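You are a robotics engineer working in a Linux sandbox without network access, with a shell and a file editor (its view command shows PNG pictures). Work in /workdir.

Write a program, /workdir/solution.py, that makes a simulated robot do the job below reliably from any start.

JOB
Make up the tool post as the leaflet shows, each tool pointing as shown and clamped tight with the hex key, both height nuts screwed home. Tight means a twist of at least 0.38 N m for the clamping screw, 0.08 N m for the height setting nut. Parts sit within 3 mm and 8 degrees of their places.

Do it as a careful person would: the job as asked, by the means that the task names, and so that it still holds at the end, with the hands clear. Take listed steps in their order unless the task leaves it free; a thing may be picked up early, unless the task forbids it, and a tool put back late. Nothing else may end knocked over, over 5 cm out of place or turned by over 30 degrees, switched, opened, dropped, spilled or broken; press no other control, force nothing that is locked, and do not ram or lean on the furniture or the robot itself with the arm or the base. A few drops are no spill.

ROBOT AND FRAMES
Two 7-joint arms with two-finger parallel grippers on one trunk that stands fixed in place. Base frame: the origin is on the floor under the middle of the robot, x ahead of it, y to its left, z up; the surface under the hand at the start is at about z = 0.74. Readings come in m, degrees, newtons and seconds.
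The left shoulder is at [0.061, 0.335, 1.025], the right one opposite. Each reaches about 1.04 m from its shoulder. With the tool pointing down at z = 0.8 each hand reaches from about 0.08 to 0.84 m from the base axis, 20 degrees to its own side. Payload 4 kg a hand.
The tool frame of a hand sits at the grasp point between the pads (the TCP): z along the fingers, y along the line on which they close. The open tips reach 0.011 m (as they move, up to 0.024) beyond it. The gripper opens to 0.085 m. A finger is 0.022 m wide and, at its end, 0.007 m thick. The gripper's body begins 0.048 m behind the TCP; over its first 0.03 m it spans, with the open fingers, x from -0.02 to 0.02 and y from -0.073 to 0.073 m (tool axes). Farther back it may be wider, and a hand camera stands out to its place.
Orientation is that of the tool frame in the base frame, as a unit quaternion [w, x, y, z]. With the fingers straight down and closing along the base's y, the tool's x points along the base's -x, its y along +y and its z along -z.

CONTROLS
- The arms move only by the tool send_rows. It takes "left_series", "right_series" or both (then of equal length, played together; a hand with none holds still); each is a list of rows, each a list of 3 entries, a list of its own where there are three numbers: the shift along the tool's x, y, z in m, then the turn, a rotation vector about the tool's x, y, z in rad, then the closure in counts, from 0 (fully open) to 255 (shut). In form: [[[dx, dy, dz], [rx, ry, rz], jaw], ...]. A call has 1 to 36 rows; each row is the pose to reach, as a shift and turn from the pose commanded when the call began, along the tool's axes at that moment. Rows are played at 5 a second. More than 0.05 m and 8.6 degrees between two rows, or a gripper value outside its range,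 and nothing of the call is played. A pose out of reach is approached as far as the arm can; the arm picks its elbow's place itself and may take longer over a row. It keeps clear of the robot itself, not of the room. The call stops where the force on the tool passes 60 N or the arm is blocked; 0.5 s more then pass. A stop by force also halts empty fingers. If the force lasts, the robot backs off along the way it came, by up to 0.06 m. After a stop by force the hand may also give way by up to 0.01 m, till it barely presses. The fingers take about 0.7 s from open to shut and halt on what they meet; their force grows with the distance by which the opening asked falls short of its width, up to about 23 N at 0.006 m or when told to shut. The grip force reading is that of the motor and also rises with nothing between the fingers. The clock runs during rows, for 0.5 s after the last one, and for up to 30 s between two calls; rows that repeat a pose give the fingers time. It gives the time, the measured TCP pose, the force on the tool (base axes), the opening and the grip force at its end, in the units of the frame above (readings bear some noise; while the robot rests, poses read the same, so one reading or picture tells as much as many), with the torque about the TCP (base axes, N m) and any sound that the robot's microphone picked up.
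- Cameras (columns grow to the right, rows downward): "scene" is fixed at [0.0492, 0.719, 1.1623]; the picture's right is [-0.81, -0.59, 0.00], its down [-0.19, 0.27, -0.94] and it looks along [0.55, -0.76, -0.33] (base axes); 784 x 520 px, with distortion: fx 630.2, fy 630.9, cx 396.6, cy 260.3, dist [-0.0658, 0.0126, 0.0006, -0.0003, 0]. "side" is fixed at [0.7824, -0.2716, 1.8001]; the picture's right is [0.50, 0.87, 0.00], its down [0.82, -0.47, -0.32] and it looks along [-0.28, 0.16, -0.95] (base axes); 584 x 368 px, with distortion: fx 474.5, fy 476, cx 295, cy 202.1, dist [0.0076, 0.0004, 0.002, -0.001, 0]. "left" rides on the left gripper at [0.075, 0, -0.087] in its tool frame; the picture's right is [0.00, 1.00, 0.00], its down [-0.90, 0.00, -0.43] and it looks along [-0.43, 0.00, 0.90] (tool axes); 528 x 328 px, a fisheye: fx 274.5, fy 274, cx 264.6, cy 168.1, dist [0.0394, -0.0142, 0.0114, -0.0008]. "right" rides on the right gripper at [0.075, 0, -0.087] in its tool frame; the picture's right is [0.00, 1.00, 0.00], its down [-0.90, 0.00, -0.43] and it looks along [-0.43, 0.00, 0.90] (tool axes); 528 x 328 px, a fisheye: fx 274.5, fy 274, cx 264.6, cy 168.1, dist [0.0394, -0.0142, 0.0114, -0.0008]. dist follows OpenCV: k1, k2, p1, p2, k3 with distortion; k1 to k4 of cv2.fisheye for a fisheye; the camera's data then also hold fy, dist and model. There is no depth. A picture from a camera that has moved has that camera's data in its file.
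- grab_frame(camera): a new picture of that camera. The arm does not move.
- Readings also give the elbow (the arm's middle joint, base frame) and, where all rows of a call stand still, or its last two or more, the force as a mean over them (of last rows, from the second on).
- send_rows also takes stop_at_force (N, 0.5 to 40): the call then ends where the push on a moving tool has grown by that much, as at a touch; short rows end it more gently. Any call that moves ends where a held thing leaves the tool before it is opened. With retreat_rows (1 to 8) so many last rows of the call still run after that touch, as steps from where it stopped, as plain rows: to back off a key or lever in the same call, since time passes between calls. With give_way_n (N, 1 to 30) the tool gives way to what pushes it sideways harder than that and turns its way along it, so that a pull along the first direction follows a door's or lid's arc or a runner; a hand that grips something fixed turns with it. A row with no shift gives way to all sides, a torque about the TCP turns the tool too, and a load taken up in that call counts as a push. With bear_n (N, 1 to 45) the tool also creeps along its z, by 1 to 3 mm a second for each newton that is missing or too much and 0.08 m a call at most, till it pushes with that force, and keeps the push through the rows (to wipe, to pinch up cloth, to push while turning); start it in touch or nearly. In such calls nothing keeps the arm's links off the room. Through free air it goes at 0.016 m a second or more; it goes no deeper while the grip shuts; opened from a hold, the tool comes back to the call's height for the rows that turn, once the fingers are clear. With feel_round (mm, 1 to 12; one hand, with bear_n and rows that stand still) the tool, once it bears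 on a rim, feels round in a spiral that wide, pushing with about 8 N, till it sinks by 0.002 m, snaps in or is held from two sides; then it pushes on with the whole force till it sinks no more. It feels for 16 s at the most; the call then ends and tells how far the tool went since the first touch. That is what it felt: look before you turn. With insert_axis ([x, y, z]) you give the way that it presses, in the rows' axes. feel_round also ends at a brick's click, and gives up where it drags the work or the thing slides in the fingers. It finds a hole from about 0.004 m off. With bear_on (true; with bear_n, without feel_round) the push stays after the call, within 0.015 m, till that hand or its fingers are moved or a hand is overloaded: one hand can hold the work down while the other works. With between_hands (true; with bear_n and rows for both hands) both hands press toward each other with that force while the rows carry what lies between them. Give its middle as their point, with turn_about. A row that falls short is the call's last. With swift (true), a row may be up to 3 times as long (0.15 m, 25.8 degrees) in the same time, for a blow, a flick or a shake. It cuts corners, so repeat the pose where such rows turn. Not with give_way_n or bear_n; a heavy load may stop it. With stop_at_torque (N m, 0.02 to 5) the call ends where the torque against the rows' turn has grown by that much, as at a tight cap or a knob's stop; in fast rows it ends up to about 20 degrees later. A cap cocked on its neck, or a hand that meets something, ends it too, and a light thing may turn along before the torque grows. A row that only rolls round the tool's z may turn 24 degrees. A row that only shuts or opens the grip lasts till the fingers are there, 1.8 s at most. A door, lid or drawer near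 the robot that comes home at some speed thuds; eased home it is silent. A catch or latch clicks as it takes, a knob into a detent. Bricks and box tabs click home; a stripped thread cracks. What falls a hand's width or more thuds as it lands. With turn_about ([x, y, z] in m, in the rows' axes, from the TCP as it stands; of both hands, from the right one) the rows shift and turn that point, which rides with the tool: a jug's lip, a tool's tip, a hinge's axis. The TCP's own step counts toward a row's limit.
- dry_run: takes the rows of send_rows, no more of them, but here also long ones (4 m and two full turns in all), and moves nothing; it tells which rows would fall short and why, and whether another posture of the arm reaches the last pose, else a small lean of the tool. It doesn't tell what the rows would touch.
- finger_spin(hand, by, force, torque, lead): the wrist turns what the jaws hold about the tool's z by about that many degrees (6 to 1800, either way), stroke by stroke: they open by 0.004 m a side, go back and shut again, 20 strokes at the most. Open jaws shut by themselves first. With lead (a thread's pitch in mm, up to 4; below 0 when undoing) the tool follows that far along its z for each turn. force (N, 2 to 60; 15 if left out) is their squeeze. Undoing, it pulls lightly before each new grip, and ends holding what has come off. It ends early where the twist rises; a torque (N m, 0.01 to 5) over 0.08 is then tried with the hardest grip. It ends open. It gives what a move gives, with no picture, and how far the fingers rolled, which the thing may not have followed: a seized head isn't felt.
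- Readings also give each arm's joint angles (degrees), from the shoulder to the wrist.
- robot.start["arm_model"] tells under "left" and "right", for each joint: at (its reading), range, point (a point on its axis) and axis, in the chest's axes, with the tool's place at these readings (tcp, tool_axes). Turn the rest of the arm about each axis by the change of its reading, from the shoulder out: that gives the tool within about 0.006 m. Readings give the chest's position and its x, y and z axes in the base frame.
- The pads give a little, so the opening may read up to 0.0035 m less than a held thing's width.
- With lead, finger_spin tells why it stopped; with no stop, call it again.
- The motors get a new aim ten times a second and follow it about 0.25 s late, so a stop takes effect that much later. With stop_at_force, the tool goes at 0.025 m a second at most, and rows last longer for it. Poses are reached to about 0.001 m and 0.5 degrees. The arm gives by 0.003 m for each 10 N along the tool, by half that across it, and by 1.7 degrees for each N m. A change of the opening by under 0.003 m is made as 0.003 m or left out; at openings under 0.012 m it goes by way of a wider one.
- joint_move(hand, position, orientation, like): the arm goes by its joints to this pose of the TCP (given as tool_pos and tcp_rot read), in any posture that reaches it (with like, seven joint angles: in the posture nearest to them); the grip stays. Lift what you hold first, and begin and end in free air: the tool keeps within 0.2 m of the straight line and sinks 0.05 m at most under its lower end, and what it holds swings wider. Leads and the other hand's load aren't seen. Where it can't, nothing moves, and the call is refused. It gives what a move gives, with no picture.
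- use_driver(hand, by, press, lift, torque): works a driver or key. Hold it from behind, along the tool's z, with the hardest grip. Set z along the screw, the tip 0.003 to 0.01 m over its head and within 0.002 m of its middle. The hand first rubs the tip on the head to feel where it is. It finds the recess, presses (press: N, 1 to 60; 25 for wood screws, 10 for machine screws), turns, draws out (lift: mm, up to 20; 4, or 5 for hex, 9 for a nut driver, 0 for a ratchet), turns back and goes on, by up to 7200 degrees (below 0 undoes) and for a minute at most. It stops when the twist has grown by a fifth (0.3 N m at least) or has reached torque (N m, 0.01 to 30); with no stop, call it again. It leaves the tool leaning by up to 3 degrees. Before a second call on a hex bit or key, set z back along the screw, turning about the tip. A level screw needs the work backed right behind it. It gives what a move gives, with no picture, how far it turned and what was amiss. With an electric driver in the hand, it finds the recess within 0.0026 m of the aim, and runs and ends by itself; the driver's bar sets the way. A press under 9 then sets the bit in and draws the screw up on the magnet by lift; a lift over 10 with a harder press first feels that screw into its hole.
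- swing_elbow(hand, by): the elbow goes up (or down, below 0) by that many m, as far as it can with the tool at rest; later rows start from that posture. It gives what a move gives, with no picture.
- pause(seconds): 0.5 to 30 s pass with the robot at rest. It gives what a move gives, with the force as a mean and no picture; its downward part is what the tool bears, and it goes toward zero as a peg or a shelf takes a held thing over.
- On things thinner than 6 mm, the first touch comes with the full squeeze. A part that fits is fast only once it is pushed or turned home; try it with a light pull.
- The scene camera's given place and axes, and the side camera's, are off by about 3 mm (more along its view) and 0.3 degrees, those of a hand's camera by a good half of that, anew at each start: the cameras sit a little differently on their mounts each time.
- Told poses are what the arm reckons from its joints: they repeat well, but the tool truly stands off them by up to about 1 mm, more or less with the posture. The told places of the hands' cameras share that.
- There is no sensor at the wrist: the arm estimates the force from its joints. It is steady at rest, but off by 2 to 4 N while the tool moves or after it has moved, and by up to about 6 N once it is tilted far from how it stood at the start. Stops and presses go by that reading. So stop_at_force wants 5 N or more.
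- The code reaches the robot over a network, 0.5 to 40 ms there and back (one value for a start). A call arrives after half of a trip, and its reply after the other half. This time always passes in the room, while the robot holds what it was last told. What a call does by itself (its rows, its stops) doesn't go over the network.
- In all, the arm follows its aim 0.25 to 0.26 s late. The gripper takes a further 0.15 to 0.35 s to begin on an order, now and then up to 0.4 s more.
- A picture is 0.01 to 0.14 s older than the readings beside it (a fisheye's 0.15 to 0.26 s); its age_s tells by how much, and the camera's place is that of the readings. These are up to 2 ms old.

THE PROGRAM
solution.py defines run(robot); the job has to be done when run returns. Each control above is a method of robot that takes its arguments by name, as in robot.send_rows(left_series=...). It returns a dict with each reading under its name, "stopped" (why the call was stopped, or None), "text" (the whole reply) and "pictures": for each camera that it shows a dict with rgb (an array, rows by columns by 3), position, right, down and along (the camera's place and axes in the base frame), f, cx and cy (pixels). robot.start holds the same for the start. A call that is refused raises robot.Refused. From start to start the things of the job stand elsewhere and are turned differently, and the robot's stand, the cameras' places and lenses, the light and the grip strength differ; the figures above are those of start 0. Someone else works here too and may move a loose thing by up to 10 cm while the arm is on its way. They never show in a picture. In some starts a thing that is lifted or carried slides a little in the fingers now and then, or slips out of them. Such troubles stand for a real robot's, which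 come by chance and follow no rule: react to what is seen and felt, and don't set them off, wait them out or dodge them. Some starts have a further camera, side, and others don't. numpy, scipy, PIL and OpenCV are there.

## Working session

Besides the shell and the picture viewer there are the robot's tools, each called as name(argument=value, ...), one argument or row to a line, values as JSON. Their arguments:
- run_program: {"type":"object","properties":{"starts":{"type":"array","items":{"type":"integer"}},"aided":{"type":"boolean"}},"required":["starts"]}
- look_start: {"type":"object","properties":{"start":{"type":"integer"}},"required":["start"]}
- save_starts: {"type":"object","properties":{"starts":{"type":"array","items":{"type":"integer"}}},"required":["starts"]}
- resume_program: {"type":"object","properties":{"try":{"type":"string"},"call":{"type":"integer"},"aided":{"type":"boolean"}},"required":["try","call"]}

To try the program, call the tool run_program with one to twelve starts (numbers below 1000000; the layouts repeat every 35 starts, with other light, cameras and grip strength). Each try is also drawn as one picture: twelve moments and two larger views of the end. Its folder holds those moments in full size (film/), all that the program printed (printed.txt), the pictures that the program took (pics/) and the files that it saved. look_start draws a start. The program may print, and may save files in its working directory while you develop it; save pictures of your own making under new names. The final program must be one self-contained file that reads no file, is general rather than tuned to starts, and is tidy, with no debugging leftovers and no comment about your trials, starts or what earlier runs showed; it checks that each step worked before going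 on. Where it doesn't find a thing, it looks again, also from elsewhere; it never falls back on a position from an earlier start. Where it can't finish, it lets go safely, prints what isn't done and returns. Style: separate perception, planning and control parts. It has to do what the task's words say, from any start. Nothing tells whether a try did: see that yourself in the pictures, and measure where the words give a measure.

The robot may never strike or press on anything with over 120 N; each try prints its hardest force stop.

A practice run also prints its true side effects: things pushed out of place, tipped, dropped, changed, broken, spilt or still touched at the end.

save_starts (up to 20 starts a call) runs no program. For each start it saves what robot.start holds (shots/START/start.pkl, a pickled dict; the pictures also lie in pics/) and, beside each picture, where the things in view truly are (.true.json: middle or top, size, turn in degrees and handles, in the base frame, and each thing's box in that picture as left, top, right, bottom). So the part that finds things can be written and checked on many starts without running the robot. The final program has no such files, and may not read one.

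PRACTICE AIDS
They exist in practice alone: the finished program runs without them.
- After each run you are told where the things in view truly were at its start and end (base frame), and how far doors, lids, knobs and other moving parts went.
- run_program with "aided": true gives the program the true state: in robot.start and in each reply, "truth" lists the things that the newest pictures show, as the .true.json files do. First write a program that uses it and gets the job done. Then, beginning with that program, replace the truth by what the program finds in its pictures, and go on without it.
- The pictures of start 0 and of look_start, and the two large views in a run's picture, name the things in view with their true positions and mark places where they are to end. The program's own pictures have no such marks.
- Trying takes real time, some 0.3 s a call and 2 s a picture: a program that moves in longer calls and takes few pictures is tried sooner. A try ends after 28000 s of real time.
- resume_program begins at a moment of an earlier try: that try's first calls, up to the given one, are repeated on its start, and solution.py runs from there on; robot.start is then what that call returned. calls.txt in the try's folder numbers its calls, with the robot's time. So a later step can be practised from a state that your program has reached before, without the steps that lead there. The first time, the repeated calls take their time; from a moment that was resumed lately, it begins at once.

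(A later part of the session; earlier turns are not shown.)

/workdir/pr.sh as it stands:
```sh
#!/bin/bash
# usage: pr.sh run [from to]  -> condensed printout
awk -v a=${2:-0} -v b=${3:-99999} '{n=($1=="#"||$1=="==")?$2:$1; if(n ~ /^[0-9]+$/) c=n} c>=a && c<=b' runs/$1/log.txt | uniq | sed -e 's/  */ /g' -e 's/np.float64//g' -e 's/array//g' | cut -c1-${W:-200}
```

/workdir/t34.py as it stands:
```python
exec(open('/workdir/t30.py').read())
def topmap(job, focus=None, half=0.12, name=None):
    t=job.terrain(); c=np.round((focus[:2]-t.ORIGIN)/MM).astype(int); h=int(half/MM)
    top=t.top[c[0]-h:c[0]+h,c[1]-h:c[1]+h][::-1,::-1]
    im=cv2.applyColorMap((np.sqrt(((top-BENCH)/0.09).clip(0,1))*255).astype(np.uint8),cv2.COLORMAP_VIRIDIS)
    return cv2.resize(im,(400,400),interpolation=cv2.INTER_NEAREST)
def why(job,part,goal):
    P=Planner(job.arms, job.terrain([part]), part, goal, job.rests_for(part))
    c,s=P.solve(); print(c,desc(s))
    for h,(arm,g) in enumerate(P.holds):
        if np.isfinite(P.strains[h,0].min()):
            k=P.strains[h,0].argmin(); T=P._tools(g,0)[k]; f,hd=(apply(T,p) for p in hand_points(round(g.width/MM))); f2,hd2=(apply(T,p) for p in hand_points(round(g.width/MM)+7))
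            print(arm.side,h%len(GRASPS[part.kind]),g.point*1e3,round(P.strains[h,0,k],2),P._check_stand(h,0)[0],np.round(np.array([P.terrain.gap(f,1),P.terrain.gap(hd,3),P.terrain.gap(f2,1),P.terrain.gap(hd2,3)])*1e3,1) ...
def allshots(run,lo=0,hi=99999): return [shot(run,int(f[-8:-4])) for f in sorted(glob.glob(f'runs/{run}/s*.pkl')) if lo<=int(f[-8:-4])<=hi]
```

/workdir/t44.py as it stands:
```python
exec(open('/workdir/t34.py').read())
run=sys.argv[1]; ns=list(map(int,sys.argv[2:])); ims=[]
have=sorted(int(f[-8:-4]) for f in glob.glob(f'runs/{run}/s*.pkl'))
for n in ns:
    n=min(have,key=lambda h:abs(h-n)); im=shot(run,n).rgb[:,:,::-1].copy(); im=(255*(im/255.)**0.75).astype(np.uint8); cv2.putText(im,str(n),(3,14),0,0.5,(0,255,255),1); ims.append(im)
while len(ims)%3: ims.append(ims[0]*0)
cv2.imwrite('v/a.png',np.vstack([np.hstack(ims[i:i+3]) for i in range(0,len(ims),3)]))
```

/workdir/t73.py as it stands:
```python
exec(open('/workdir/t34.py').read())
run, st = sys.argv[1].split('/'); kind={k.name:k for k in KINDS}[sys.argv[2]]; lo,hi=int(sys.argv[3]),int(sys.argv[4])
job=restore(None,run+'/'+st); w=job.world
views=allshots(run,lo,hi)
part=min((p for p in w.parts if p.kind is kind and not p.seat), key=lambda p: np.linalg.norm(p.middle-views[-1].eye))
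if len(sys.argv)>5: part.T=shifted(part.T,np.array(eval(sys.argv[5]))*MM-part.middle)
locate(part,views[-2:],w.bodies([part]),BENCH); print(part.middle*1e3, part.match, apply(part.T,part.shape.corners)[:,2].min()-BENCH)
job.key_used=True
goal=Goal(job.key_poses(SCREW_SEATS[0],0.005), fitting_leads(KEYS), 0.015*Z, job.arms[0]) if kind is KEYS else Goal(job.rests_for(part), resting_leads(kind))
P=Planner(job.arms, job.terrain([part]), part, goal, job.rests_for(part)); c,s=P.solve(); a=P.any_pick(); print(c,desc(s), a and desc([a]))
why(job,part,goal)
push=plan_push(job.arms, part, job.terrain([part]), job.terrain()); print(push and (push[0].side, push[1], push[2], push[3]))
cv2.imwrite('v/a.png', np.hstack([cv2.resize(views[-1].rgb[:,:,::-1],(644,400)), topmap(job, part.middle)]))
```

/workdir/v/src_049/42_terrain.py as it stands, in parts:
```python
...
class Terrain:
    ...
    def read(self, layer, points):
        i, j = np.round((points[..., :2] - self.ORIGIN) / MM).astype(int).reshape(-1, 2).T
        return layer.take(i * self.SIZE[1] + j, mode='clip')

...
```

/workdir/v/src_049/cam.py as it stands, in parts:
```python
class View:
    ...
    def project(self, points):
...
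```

```bash
cd /workdir && python3 t73.py 049_start12/c0808 key 792 800 | grep -v '^left\|^right'; W=190 ./pr.sh 049_start12 800 812;  W=190 ./pr.sh 049_start15 896 1070; python3 t44.py 049_start15 902 908 915 925 961 1060
```

```text
[543.42  69.2  743.01] 0.8831822816360136 0.0
inf  None
inf 
('right', array([[ 0.95, -0.05,  0.31,  0.54],
       [ 0.05, -0.95, -0.31,  0.02],
       [ 0.31,  0.31, -0.9 ,  0.77],
       [ 0.  ,  0.  ,  0.  ,  1.  ]]), array([0.  , 0.05, 0.  ]), False)
 800 inspect key [-0.74 -0.07 -0.65] 0.88 TRUE [10.44 0.1 -0.01] yaw 105.0 15 tilt 180 90.0 
 800 plan key inf 
 806 pushed False [ 0. 48. 0.] [ 0.54 44.65 0.34] 
tighten the near left screw: a key is not where it should be
== 808 tighten the near left screw 3 t 2435.2 wall 1995 cpu 155
== 899 tighten the far right screw 1 t 2301.2 wall 2083 cpu 148
 919 found [('key', ([479.12, -16.98, 751.38]), (0.68))] {} 
 919 plan key 10.28 pick r g55 tilt0 | pass l g0 tilt65 @[ 0.51 -0. 0.94] | place l g0 tilt0
 927 inspect key [-8.75 -1.35 -8.39] 0.73 TRUE [-12.46 -8.46 0. ] yaw -106.0 164 tilt 180 90.0 
 927 plan key inf 
tighten the far right screw: a key is not where it should be
== 928 tighten the far right screw 2 t 2338.7 wall 2117 cpu 154
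 947 found [('key', ([464.2 , -41.46, 742.34]), (0.84))] {} 
 947 plan key inf 
 954 inspect key [-0.33 -0.02 0.66] 0.88 TRUE [ 0.23 2.62 -0.01] yaw -106.0 164 tilt 180 90.0 
 954 plan key inf 
 962 pushed False [13.86 8. 0. ] [11.58 6.48 -0.64] 
tighten the far right screw: a key is not where it should be
== 964 tighten the far right screw 3 t 2385.6 wall 2152 cpu 159
 985 found [('key', ([468.45, -38.6 , 742.5 ]), (0.82))] {} 
 985 plan key inf 
 992 inspect key [-0.26 -0.45 0.51] 0.84 TRUE [ 0.01 3.22 -0.02] yaw -105.0 165 tilt 180 90.0 
 992 plan key inf 
 997 pushed True [ 28.28 -28.28 0. ] [ 28.12 -32.11 -8.68] 
tighten the far right screw: a key is not where it should be
== 999 tighten the far right screw 4 t 2432.1 wall 2186 cpu 164
 1018 found [('key', ([468.82, -39.31, 742.44]), (0.84))] {} 
 1018 plan key inf 
 1025 inspect key [-0.13 0. 0.56] 0.84 TRUE [ 0.5 2.46 -0. ] yaw -105.0 165 tilt 180 90.0 
 1025 plan key inf 
 1030 pushed True [ 28.28 -28.28 0. ] [ 28.65 -31.88 -8.76] 
tighten the far right screw: a key is not where it should be
== 1032 tighten the far right screw 5 t 2476.3 wall 2221 cpu 170
 1051 found [('key', ([476.46, -48.68, 742.69]), (0.86))] {} 
 1051 plan key 17.26 pick r g7 tilt0 | pass l g0 tilt55 @[0.4 0. 0.99] | place l g0 tilt0
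 1058 inspect key [-0.35 0.01 0.3 ] 0.8 TRUE [0.21 2.88 0.01] yaw -104.0 166 tilt 180 90.0 
 1058 plan key 17.19 pick r g7 tilt0 | pass l g0 tilt55 @[0.4 0. 0.99] | place l g0 tilt0
 1062 hover [ 0.03 -0.12 -0.06] 0.89 TRUE [0.18 3.01 0.06] yaw -104.0 166 tilt 180 90.0 
 # 1063 2514.7 send_rows ['stopped in row 2 (right hand): force'] [-1.5 1.4 0.9]
 # 1064 2515.8 send_rows ['stopped in row 1 (right hand): force'] [-0.6 1.4 0. ]
 1065 missed [0.84 0.91 4.3 ] 0.0 [-1.1 -0.4 3.8] 
tighten the far right screw: the fingers did not get hold of the key
== 1068 leave the block in its place 0 t 2520.2 wall 2255 cpu 175
== 1069 take the left hand away 0 t 2520.2 wall 2256 cpu 175
== 1070 take the right hand away 0 t 2520.2 wall 2257 cpu 175
Not done: tighten the far right screw, tighten the near right screw, put the key back, fit the left nut, fit the right nut, check the left spindle, check the right spindle, put the block bac
```

View /workdir/v/a.png

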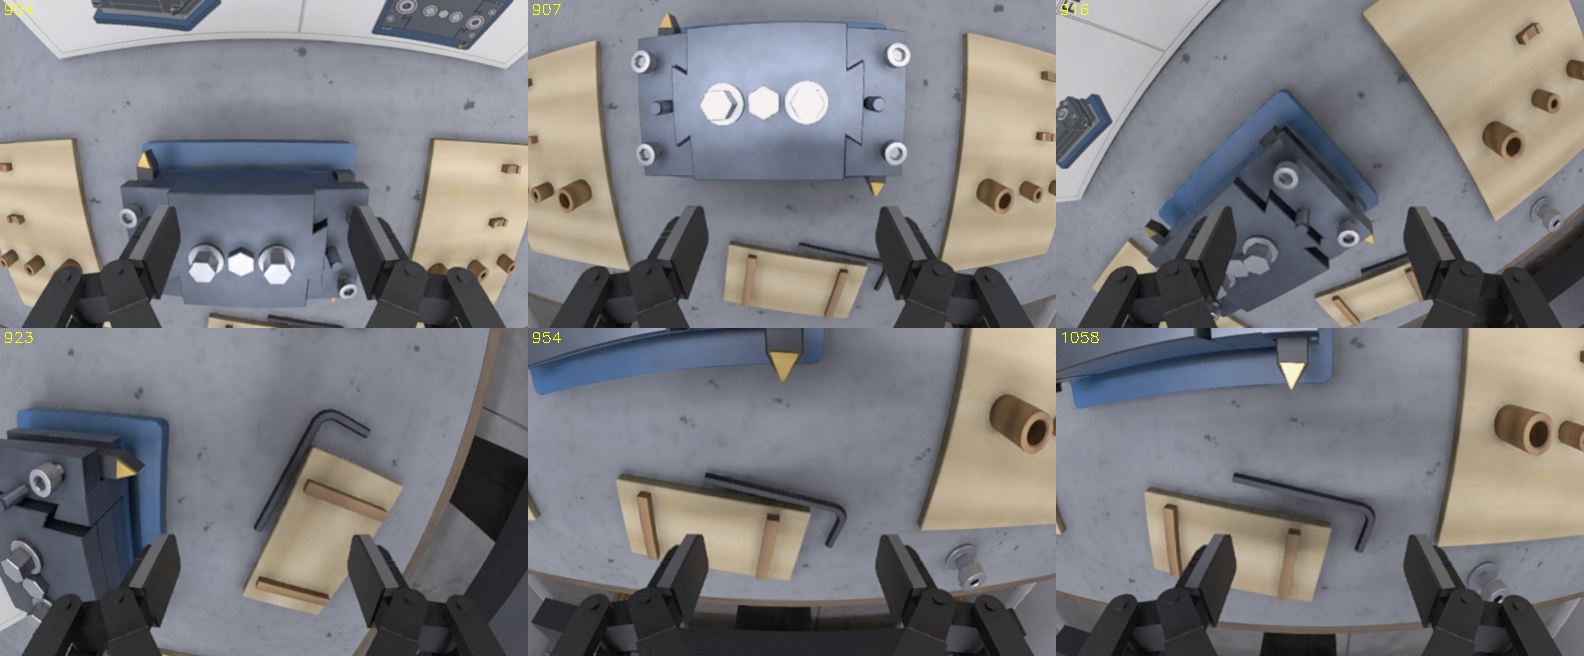

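```bash
cd /workdir && W=190 ./pr.sh 049_start11 1105 1440 | grep -v 'lap\|wrench\|ease'; python3 t44.py 049_start11 1146 1160 1180 1230 1260 1283
```

```text
 1132 standing [-0.43 -3. 0.44] [-4.27 -4.71 -5.77] 0.57 TRUE [ 1.26 2.17 -2.21] yaw -4.0 -57 tilt 91 85.5 
 1136 key grip 6.0 [ 1.8 -0.4 3.7] 
tighten the near right screw: a key is not where it should be
 1141 DRIFT right holder [ 0.2 -0. 0.2 -1. ]; left tool [0.8 0.7 0.5 1. ]; right tool [ 0.2 -1.7 0.5 1. ]; left spindle [ 0.9 -0. -0. -2. ]; far right screw [ 0.2 -0.5 -0.2 0. ]
== 1141 tighten the near right screw 1 t 2497.3 wall 2217 cpu 187
 1159 found [] {'key': 1} 
 1176 found on block [] 
 1226 found [('key', ([852.45, 291.62, 757.46]), (0.48))] {} 
 1226 plan key inf 
 1235 inspect key [ 26.52 -11.17 5.18] 0.39 
tighten the near right screw: a key is not where it should be
== 1236 tighten the near right screw 2 t 2623.0 wall 2311 cpu 208
 1247 found [('key', ([845.98, 268.31, 740.97]), (0.44))] {} 
 1247 plan key inf 
 1255 inspect key [0.7 0.11 2.47] 0.43 
 1255 plan key inf 
 1261 pushed False [16. 0. 0.] [12.52 0.14 -0.16] 
tighten the near right screw: a key is not where it should be
== 1263 tighten the near right screw 3 t 2676.8 wall 2340 cpu 212
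 1278 found [('key', ([890.98, 273.37, 742.67]), (0.43))] {} 
 1278 plan key inf 
 1284 inspect key [0.05 0.26 0.33] 0.38 
tighten the near right screw: a key is not where it should be
== 1285 tighten the near right screw 4 t 2714.2 wall 2366 cpu 219
 1291 found [('key', ([836.18, 265.38, 741.91]), (0.46))] {} 
 1291 plan key inf 
 1298 inspect key [-4.18 2.94 36.74] 0.35 
tighten the near right screw: a key is not where it should be
== 1299 tighten the near right screw 5 t 2735.7 wall 2383 cpu 224
 1315 found [] {'key': 1} 
 1365 found [] {'key': 1} 
 1417 found [] {'key': 1} 
 1434 found on block [] 
tighten the near right screw: no key is to be seen
== 1435 leave the block in its place 0 t 2906.4 wall 2503 cpu 253
== 1436 take the left hand away 0 t 2906.4 wall 2504 cpu 253
== 1439 take the right hand away 0 t 2913.9 wall 2506 cpu 253
Not done: tighten the near right screw, put the key back, fit the left nut, fit the right nut, check the left spindle, check the right spindle, put the block back
```

View /workdir/v/a.png

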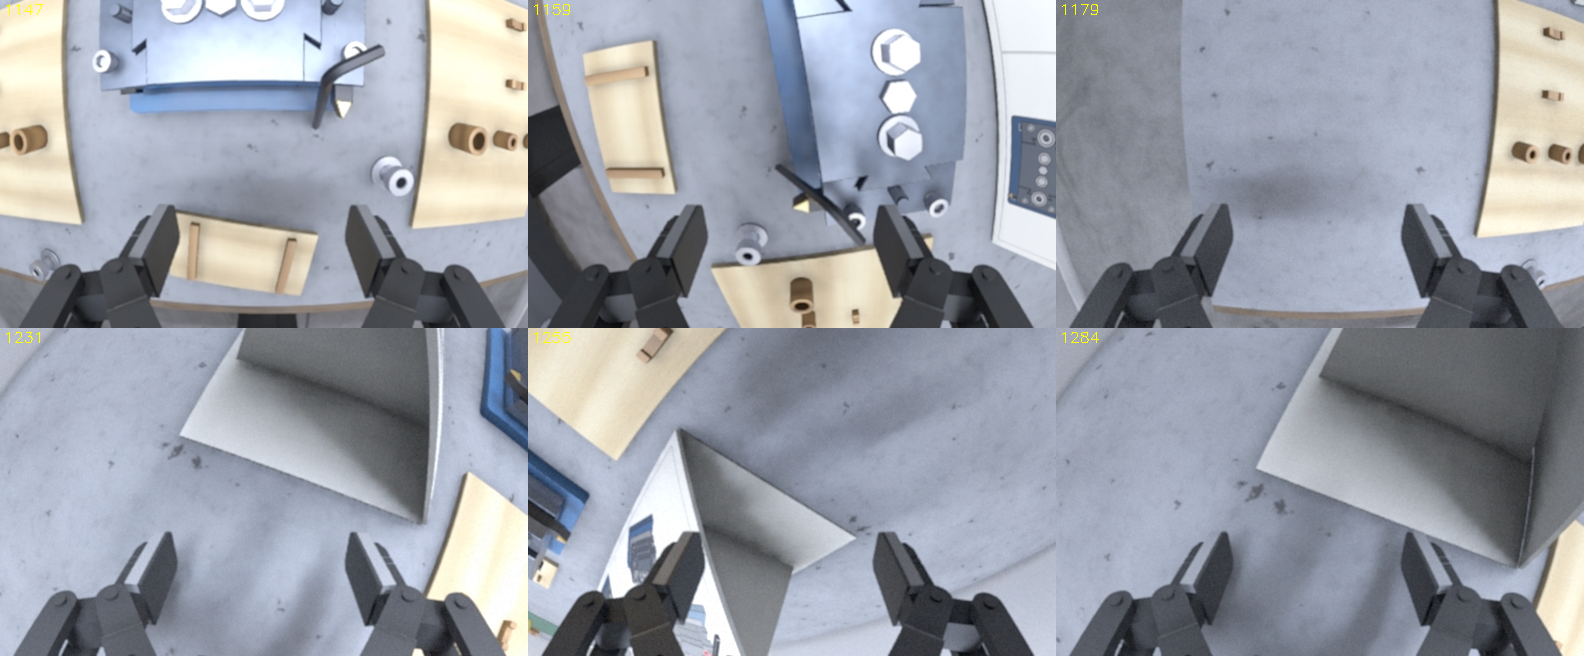

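```bash
cd /workdir && W=190 ./pr.sh 049_start11 1085 1141; cat > t74.py <<'EOF'
exec(open('/workdir/t34.py').read())
run=sys.argv[1]; c=np.array(eval(sys.argv[2])); half=float(sys.argv[3]); ims=[]
for v in allshots(run,int(sys.argv[4]),int(sys.argv[5]))[:12]:
    uv=v.project(c[None])[0]; h=half*274/np.linalg.norm(v.eye-c); s=190/h
    im=cv2.warpAffine(v.rgb[:,:,::-1].copy(),np.array([[s,0,190-s*uv[0]],[0,s,190-s*uv[1]]]),(380,380),flags=cv2.INTER_CUBIC); im=(255*(im/255.)**0.75).astype(np.uint8)
    cv2.putText(im,str(getattr(v,'number','')),(3,14),0,0.5,(0,255,255),1); ims.append(im)
while len(ims)%4: ims.append(ims[0]*0)
cv2.imwrite('v/a.png',np.vstack([np.hstack(ims[i:i+4]) for i in range(0,len(ims),4)]))
EOF
python3 t74.py 049_start11 "0.61,-0.03,0.82" 0.07 1125 1176; cat t30.py
```

```text
 1085 lap 0 [-1.38 -0.69 0.2 ] [ 2.5 -0.4 5.2] 6.0 0.07 
 1086 lap 1 [0.68 0.77 0.19] [1.4 0.5 5.1] 6.0 0.0 
 1087 lap 2 [-0.37 0.83 0.68] [ 2. -0.3 3.8] 6.0 -0.01 
 1088 lap 3 [-0.1 0.86 0.68] [ 1.2 -0.3 4.1] 6.0 -0.01 
 1089 lap 4 [0.1 0.56 0.59] [ 1.1 -2. 3.7] 6.0 0.07 
 1090 lap 5 [0.45 0.13 0.48] [ 1.8 -3.4 4.1] 6.0 0.0 
 1091 lap 6 [ 0.28 -0.03 0.5 ] [-0.2 -3.4 3.7] 6.0 0.01 
 1092 lap 7 [ 0.61 -0.32 0.48] [ 0.4 -2.6 4. ] 6.0 0.04 
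 1093 lap 8 [ 0.58 -0.4 0.19] [-0.5 -2.5 4.7] 6.0 0.06 
 1094 lap 9 [-1.32 -1.54 0.2 ] [-1. -1.2 4.8] 6.0 -0.04 
 1095 lap 10 [ 0.98 -0.23 0.69] [-2.6 -1.8 4.4] 6.0 0.03 
 1096 lap 11 [-1.11 -0.46 0.1 ] [ 1.1 -0.4 5.1] 6.0 0.02 
 1097 lap 12 [0.02 0.82 0.3 ] [ 0.4 -0.8 4.7] 6.0 0.02 
 1098 lap 13 [-0.67 -0.69 0.27] [-0.1 0.2 4.6] 6.0 0.03 
 1099 lap 14 [ 1.4 -0.54 4.98] [-2.1 0.2 6. ] 6.0 0.12 
 1103 key grip 6.0 [1.7 0.2 2.9] 
 1104 wrench 2 0.11 [-0.9 -2.5 0.7] 6.0 -0.14 
 1105 wrench 4 0.08 [-3.3 -2.5 1.8] 6.0 -0.04 
 1106 wrench 6 0.12 [-3.2 -3.2 0.6] 6.0 -0.01 
 1107 wrench 8 0.08 [-3.7 -2.2 -1.8] 6.0 -0.02 
 1108 wrench 10 0.05 [-3.6 -1.5 -2.3] 6.0 0.03 
 1109 wrench 12 -0.06 [-2.3 0.8 -2.2] 6.0 0.36 
 1110 wrench 14 0.28 [-5.3 -1.3 -0.3] 6.5 0.42 
 1111 wrench 16 0.35 [-2.6 -2.2 0.7] 6.5 0.45 
 1112 wrench 18 0.38 [-4.7 -2.7 2.6] 6.5 0.47 
 1113 wrench 20 0.19 [-4.2 -3.7 4. ] 6.0 0.5 
 1114 wrench 22 0.43 [-3.2 -3.5 4.4] 6.5 0.45 
 1115 wrench 24 0.46 [-5.2 -3.8 6.8] 6.5 0.46 
 1116 wrench 26 0.43 [-4.7 -3.2 8. ] 6.5 0.54 
 1117 wrench 28 0.51 [-4.7 -4.5 9.4] 6.5 0.4 
 1118 wrench 30 0.51 [-5. -4.3 10.8] 6.5 0.41 
 1119 wrench 32 0.55 [-4.6 -5.2 11.7] 6.5 0.72 
 1120 wrench 34 1.08 [-4.9 -8.6 15.3] 7.2 0.99 
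 1121 ease 0.33 [-5. -5.4 15.2] 6.5 
 1122 ease 0.2 [-4.9 -3. 13.9] 6.0 
 1123 ease 0.07 [-4.5 -0.7 13.3] 6.0 
 1132 standing [-0.43 -3. 0.44] [-4.27 -4.71 -5.77] 0.57 TRUE [ 1.26 2.17 -2.21] yaw -4.0 -57 tilt 91 85.5 
 1136 key grip 6.0 [ 1.8 -0.4 3.7] 
tighten the near right screw: a key is not where it should be
 1141 DRIFT right holder [ 0.2 -0. 0.2 -1. ]; left tool [0.8 0.7 0.5 1. ]; right tool [ 0.2 -1.7 0.5 1. ]; left spindle [ 0.9 -0. -0. -2. ]; far right screw [ 0.2 -0.5 -0.2 0. ]
== 1141 tighten the near right screw 1 t 2497.3 wall 2217 cpu 187
exec(open('/workdir/dev.py').read())
true_things=truth
exec(open('/workdir/devhooks.py').read())
def shot(run,n):
    d=pickle.load(open(f'/workdir/runs/{run}/s%04d.pkl'%n,'rb')); v=View(d['pic'],d['mount'],[Body(finger_screen(round(d['width']/MM)),d['T'])]); v.tool=d['T']; v.side=d['side']; return v
```

View /workdir/v/a.png

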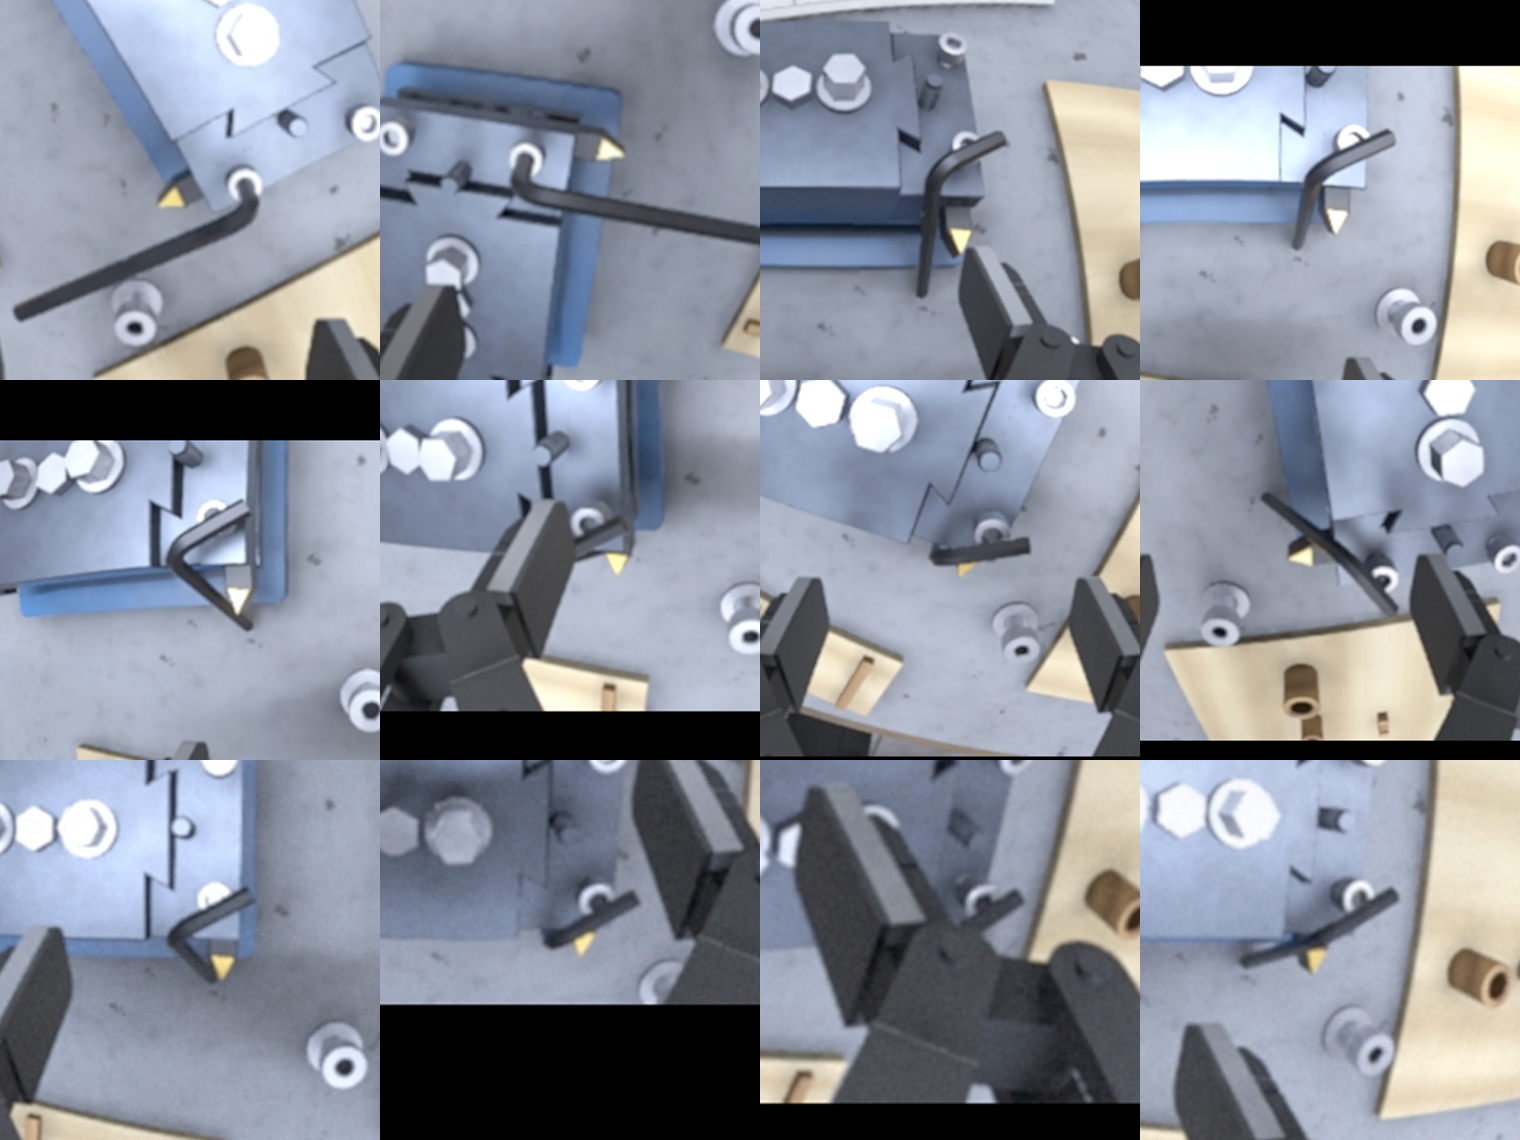

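```bash
cd /workdir && W=190 ./pr.sh 049_start14 285 500; W=190 ./pr.sh 049_start22 625 840; python3 t74.py 049_start14 "0.501,0.113,0.77" 0.09 300 420
```

```text
 288 hover [-0.68 -0.4 -0.09] 0.55 TRUE [-0.3 0.67 0.54] yaw -98.0 -98 tilt 0 0.0 
 290 took 7.6 7.3 22.9 0.77 
 292 slid? 0.64 0.64 
 292 gauge [ 0.29 -0.27 0.13] [-0.4 -0.17 0.21] 0.64 TRUE [0.37 0.89 0.92] yaw -98.0 -98 tilt 0 0.3 
 292 plan holder 0.01 place l g2 tilt18
 # 294 459.2 send_rows ['heard: thud'] [-2.7 -1.5 -1.6]
INJECTED drop of holder [0.63, -0.1, 0.878]
fit the right holder: a holder is not where it should be
== 297 fit the right holder 1 t 461.6 wall 571 cpu 100
 317 found [('holder', ([ 557.81, -122.14, 760.37]), (0.68))] {'screw': 1} 
 317 plan holder 15.06 pick r g51 tilt39 | put r g51 tilt45 @[0.49 0.08 0.78] | pick l g40 tilt45 | put l g40 tilt45 @[ 0.5 -0.14 0.74] | pick l g2 tilt18 | place l g2 tilt18
 324 inspect holder [0.52 0.59 1.58] 0.64 TRUE [-8.32 -2.55 -0.11] yaw 111.0 101 tilt 90 91.1 
 324 plan holder 15.09 pick r g51 tilt39 | put r g51 tilt45 @[0.49 0.08 0.78] | pick l g40 tilt45 | put l g40 tilt45 @[ 0.5 -0.14 0.74] | pick l g2 tilt18 | place l g2 tilt18
 328 hover [ 0.4 0.72 -0.09] 0.64 TRUE [-8.59 -3.24 0.08] yaw 111.0 108 tilt 90 90.3 
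 330 took 38.0 37.5 22.6 0.76 
 332 slid? 0.65 0.65 
 332 gauge [ 0.61 -0.77 0.08] [1.19 0.66 0.14] 0.65 TRUE [-7.02 -3.14 -0.17] yaw 111.0 113 tilt 90 89.7 
 332 plan holder 12.63 put r g51 tilt45 @[0.49 0.08 0.78] | pick l g40 tilt45 | put l g40 tilt45 @[ 0.5 -0.14 0.74] | pick l g2 tilt18 | place l g2 tilt18
 336 slid? 0.58 0.65 
 336 gauge [-0.2 0.09 0.19] [-0.31 0.07 -1. ] 0.58 TRUE [4.52 2.78 0.23] yaw -30.0 -30 tilt 90 90.6 
 340 plan holder 7.56 pick l g40 tilt45 | put l g40 tilt45 @[ 0.5 -0.14 0.74] | pick l g2 tilt18 | place l g2 tilt18
 349 inspect holder [0.41 0.31 0.05] 0.64 TRUE [ 4.12 3.27 -0.05] yaw -31.0 -31 tilt 90 90.0 
 349 plan holder 7.57 pick l g40 tilt45 | put l g40 tilt45 @[ 0.5 -0.14 0.74] | pick l g2 tilt18 | place l g2 tilt18
 353 hover [-0.15 -0.11 -0.04] 0.68 TRUE [4.33 3.3 0.03] yaw -31.0 -32 tilt 90 89.9 
 355 took 34.8 35.0 23.4 0.15 
 # 356 559.2 send_rows ['stopped in row 10 (left hand): the held thing left the tool'] [ 0.4 -0.7 0.6]
fit the right holder: a holder is not where it should be
== 357 fit the right holder 2 t 559.2 wall 671 cpu 112
 375 found [] {'holder': 1, 'screw': 1} 
 425 found [] {'holder': 1, 'screw': 1} 
 477 found [] {'holder': 1, 'screw': 1} 
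 492 found on block [] 
fit the right holder: no holder is to be seen
== 493 fit the right holder 3 t 741.6 wall 832 cpu 165
 # 628 1407.1 finger_spin ['fingers rolled: 950.0', 'strokes: 6'] [-2.6 1.8 1.1]
 # 629 1479.2 finger_spin ['fingers rolled: 910.0', 'strokes: 6'] [-1.3 0.1 -0.8]
 # 630 1541.0 finger_spin ['fingers rolled: 358.0', 'strokes: 6'] [-2.2 0.6 1. ]
 # 631 1607.0 finger_spin ['fingers rolled: 202.0', 'strokes: 9', 'stopped: it turns too hard, or the strokes slip, at about 0.52 N m'] [-2.4 0.6 1. ]
 # 636 1613.8 send_rows ['stopped in row 7 (right hand): force'] [-1.7 0.4 2.5]
 # 637 1615.1 send_rows ['stopped in row 2 (right hand): force'] [-1.7 -0.1 2. ]
 637 height 0.75 [-1.7 -0.1 2. ] 
 639 DRIFT far right screw [ 0.1 -0.5 -0.2 0. ]; right holder [ 0.1 -1. 0.2 1. ]
== 639 fit the near right screw 0 t 1616.0 wall 1446 cpu 138
 639 plan screw 4.59 pick r g11 tilt0 | place r g11 tilt82
 646 inspect screw [ 0.17 -0.41 0.11] 0.53 TRUE [-0.64 2.19 -1.86] yaw -43.0 -165 tilt 81 82.0 
 646 plan screw 2.73 pick r g4 tilt44 | place r g4 tilt37
fit the near right screw: there is no free way for the hand
== 647 fit the near right screw 1 t 1624.3 wall 1457 cpu 140
 647 plan screw 3.21 pick r g10 tilt0 | place r g10 tilt82
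 651 hover [-0.24 0.64 0.01] 0.52 TRUE [-0.57 2.04 -1.87] yaw -43.0 13 tilt 81 82.0 
 653 took 12.7 13.0 42.5 1.24 
 655 slid? 0.64 0.64 
 655 gauge [-0.94 -0.43 -0.27] [-0.04 0.17 -0.55] 0.64 TRUE [-0.57 1.34 -1.97] yaw -39.0 14 tilt 81 81.8 
 655 plan screw 0.88 place r g10 tilt82
INJECTED drop of screw [0.641, -0.212, 0.842]
fit the near right screw: a screw is not where it should be
== 660 fit the near right screw 2 t 1647.6 wall 1474 cpu 142
 678 found [('screw', ([ 625.06, -200.07, 755.07]), (0.66))] {} 
 678 plan screw 1.22 pick l g5 tilt44 | place l g5 tilt37
 687 inspect screw [-0.9 0.15 -0.63] 0.59 TRUE [ 0.06 0.32 -1.81] yaw -95.0 172 tilt 81 82.0 
 687 plan screw 1.3 pick l g5 tilt45 | place l g5 tilt37
 691 hover [ 0.56 0.25 -0. ] 0.6 TRUE [-0.53 -0.09 -1.81] yaw -95.0 -2 tilt 81 82.0 
 693 took 12.7 13.0 43.0 1.01 
 695 slid? 0.61 0.62 
 695 gauge [0.14 0.05 0.19] [ 0.73 -0.23 -0.64] 0.61 TRUE [-0.06 0.74 -1.31] yaw -93.0 -2 tilt 81 81.8 
 695 plan screw 0.01 place l g5 tilt37
 699 block [-0.08 0.41 -0. ] 0.6 
 699 slid? 0.54 0.57 
 699 gauge [ 0.13 -0.13 -0.1 ] [-1.22 0.25 1.01] 0.54 TRUE [0.04 0.36 0.54] yaw 107.0 -150 tilt 1 1.6 
 701 insert [-25.66 -68.79 59.13] 0.63 
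 708 block [ 0.63 -0.17 -0. ] 0.6 
 # 713 1795.7 finger_spin ['fingers rolled: 850.0', 'strokes: 6'] [-1.6 1. -0.2]
 # 714 1866.1 finger_spin ['fingers rolled: 900.0', 'strokes: 6'] [-2.7 -0.6 0.9]
 # 715 1931.6 finger_spin ['fingers rolled: 421.0', 'strokes: 7', 'stopped: it turns too hard, or the strokes slip, at about 0.40 N m'] [-2.6 0.4 0.4]
 # 720 1938.7 send_rows ['stopped in row 7 (right hand): force'] [-1.5 -0.4 1.2]
 # 721 1940.0 send_rows ['stopped in row 2 (right hand): force'] [-1.1 -0.1 1.7]
 721 height 0.58 [-1.1 -0.1 1.7] 
 723 DRIFT right tool [ 0.8 -1.7 0.5 2. ]; near right screw [-0.1 -1.4 -0.1 0. ]
== 723 tighten the near left screw 0 t 1940.9 wall 1708 cpu 151
 731 inspect key [1.97 0.02 0.36] 0.89 TRUE [-0.53 0.86 -0.02] yaw -87.0 3 tilt 0 90.0 
 731 plan key 6.28 pick r g37 tilt0 | pass l g0 tilt65 @[0.67 0. 0.96] | place l g0 tilt0
 735 hover [ 0.46 -0.09 0.02] 0.86 TRUE [-0.99 0.97 -0.07] yaw -87.0 3 tilt 0 89.9 
 737 took 7.3 6.9 42.2 0.44 
 739 gauge [-0.5 -0.12 -0.28] [ 0.2 -0.26 0.24] 0.8 TRUE [-0.93 1.6 -0.5 ] yaw -87.0 3 tilt 0 89.7 
 739 plan key 6.27 pass l g0 tilt65 @[0.67 0. 0.96] | place l g0 tilt0
 # 741 1965.0 send_rows ['heard: thud, thud'] [-2.5 1.3 0.6]
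INJECTED drop of key [0.55, -0.016, 0.847]
tighten the near left screw: a key is not where it should be
== 744 tighten the near left screw 1 t 1967.0 wall 1727 cpu 154
 762 found [] {'key': 1} 
 777 found on block [] 
 829 found [('key', ([ 959.85, -191.55, 743.11]), (0.59))] {} 
 829 plan key inf 
 835 inspect key [-1.94 -4.18 28.94] 0.46 
 835 plan key inf 
tighten the near left screw: a key is not where it should be
== 836 tighten the near left screw 2 t 2080.3 wall 1821 cpu 178
```

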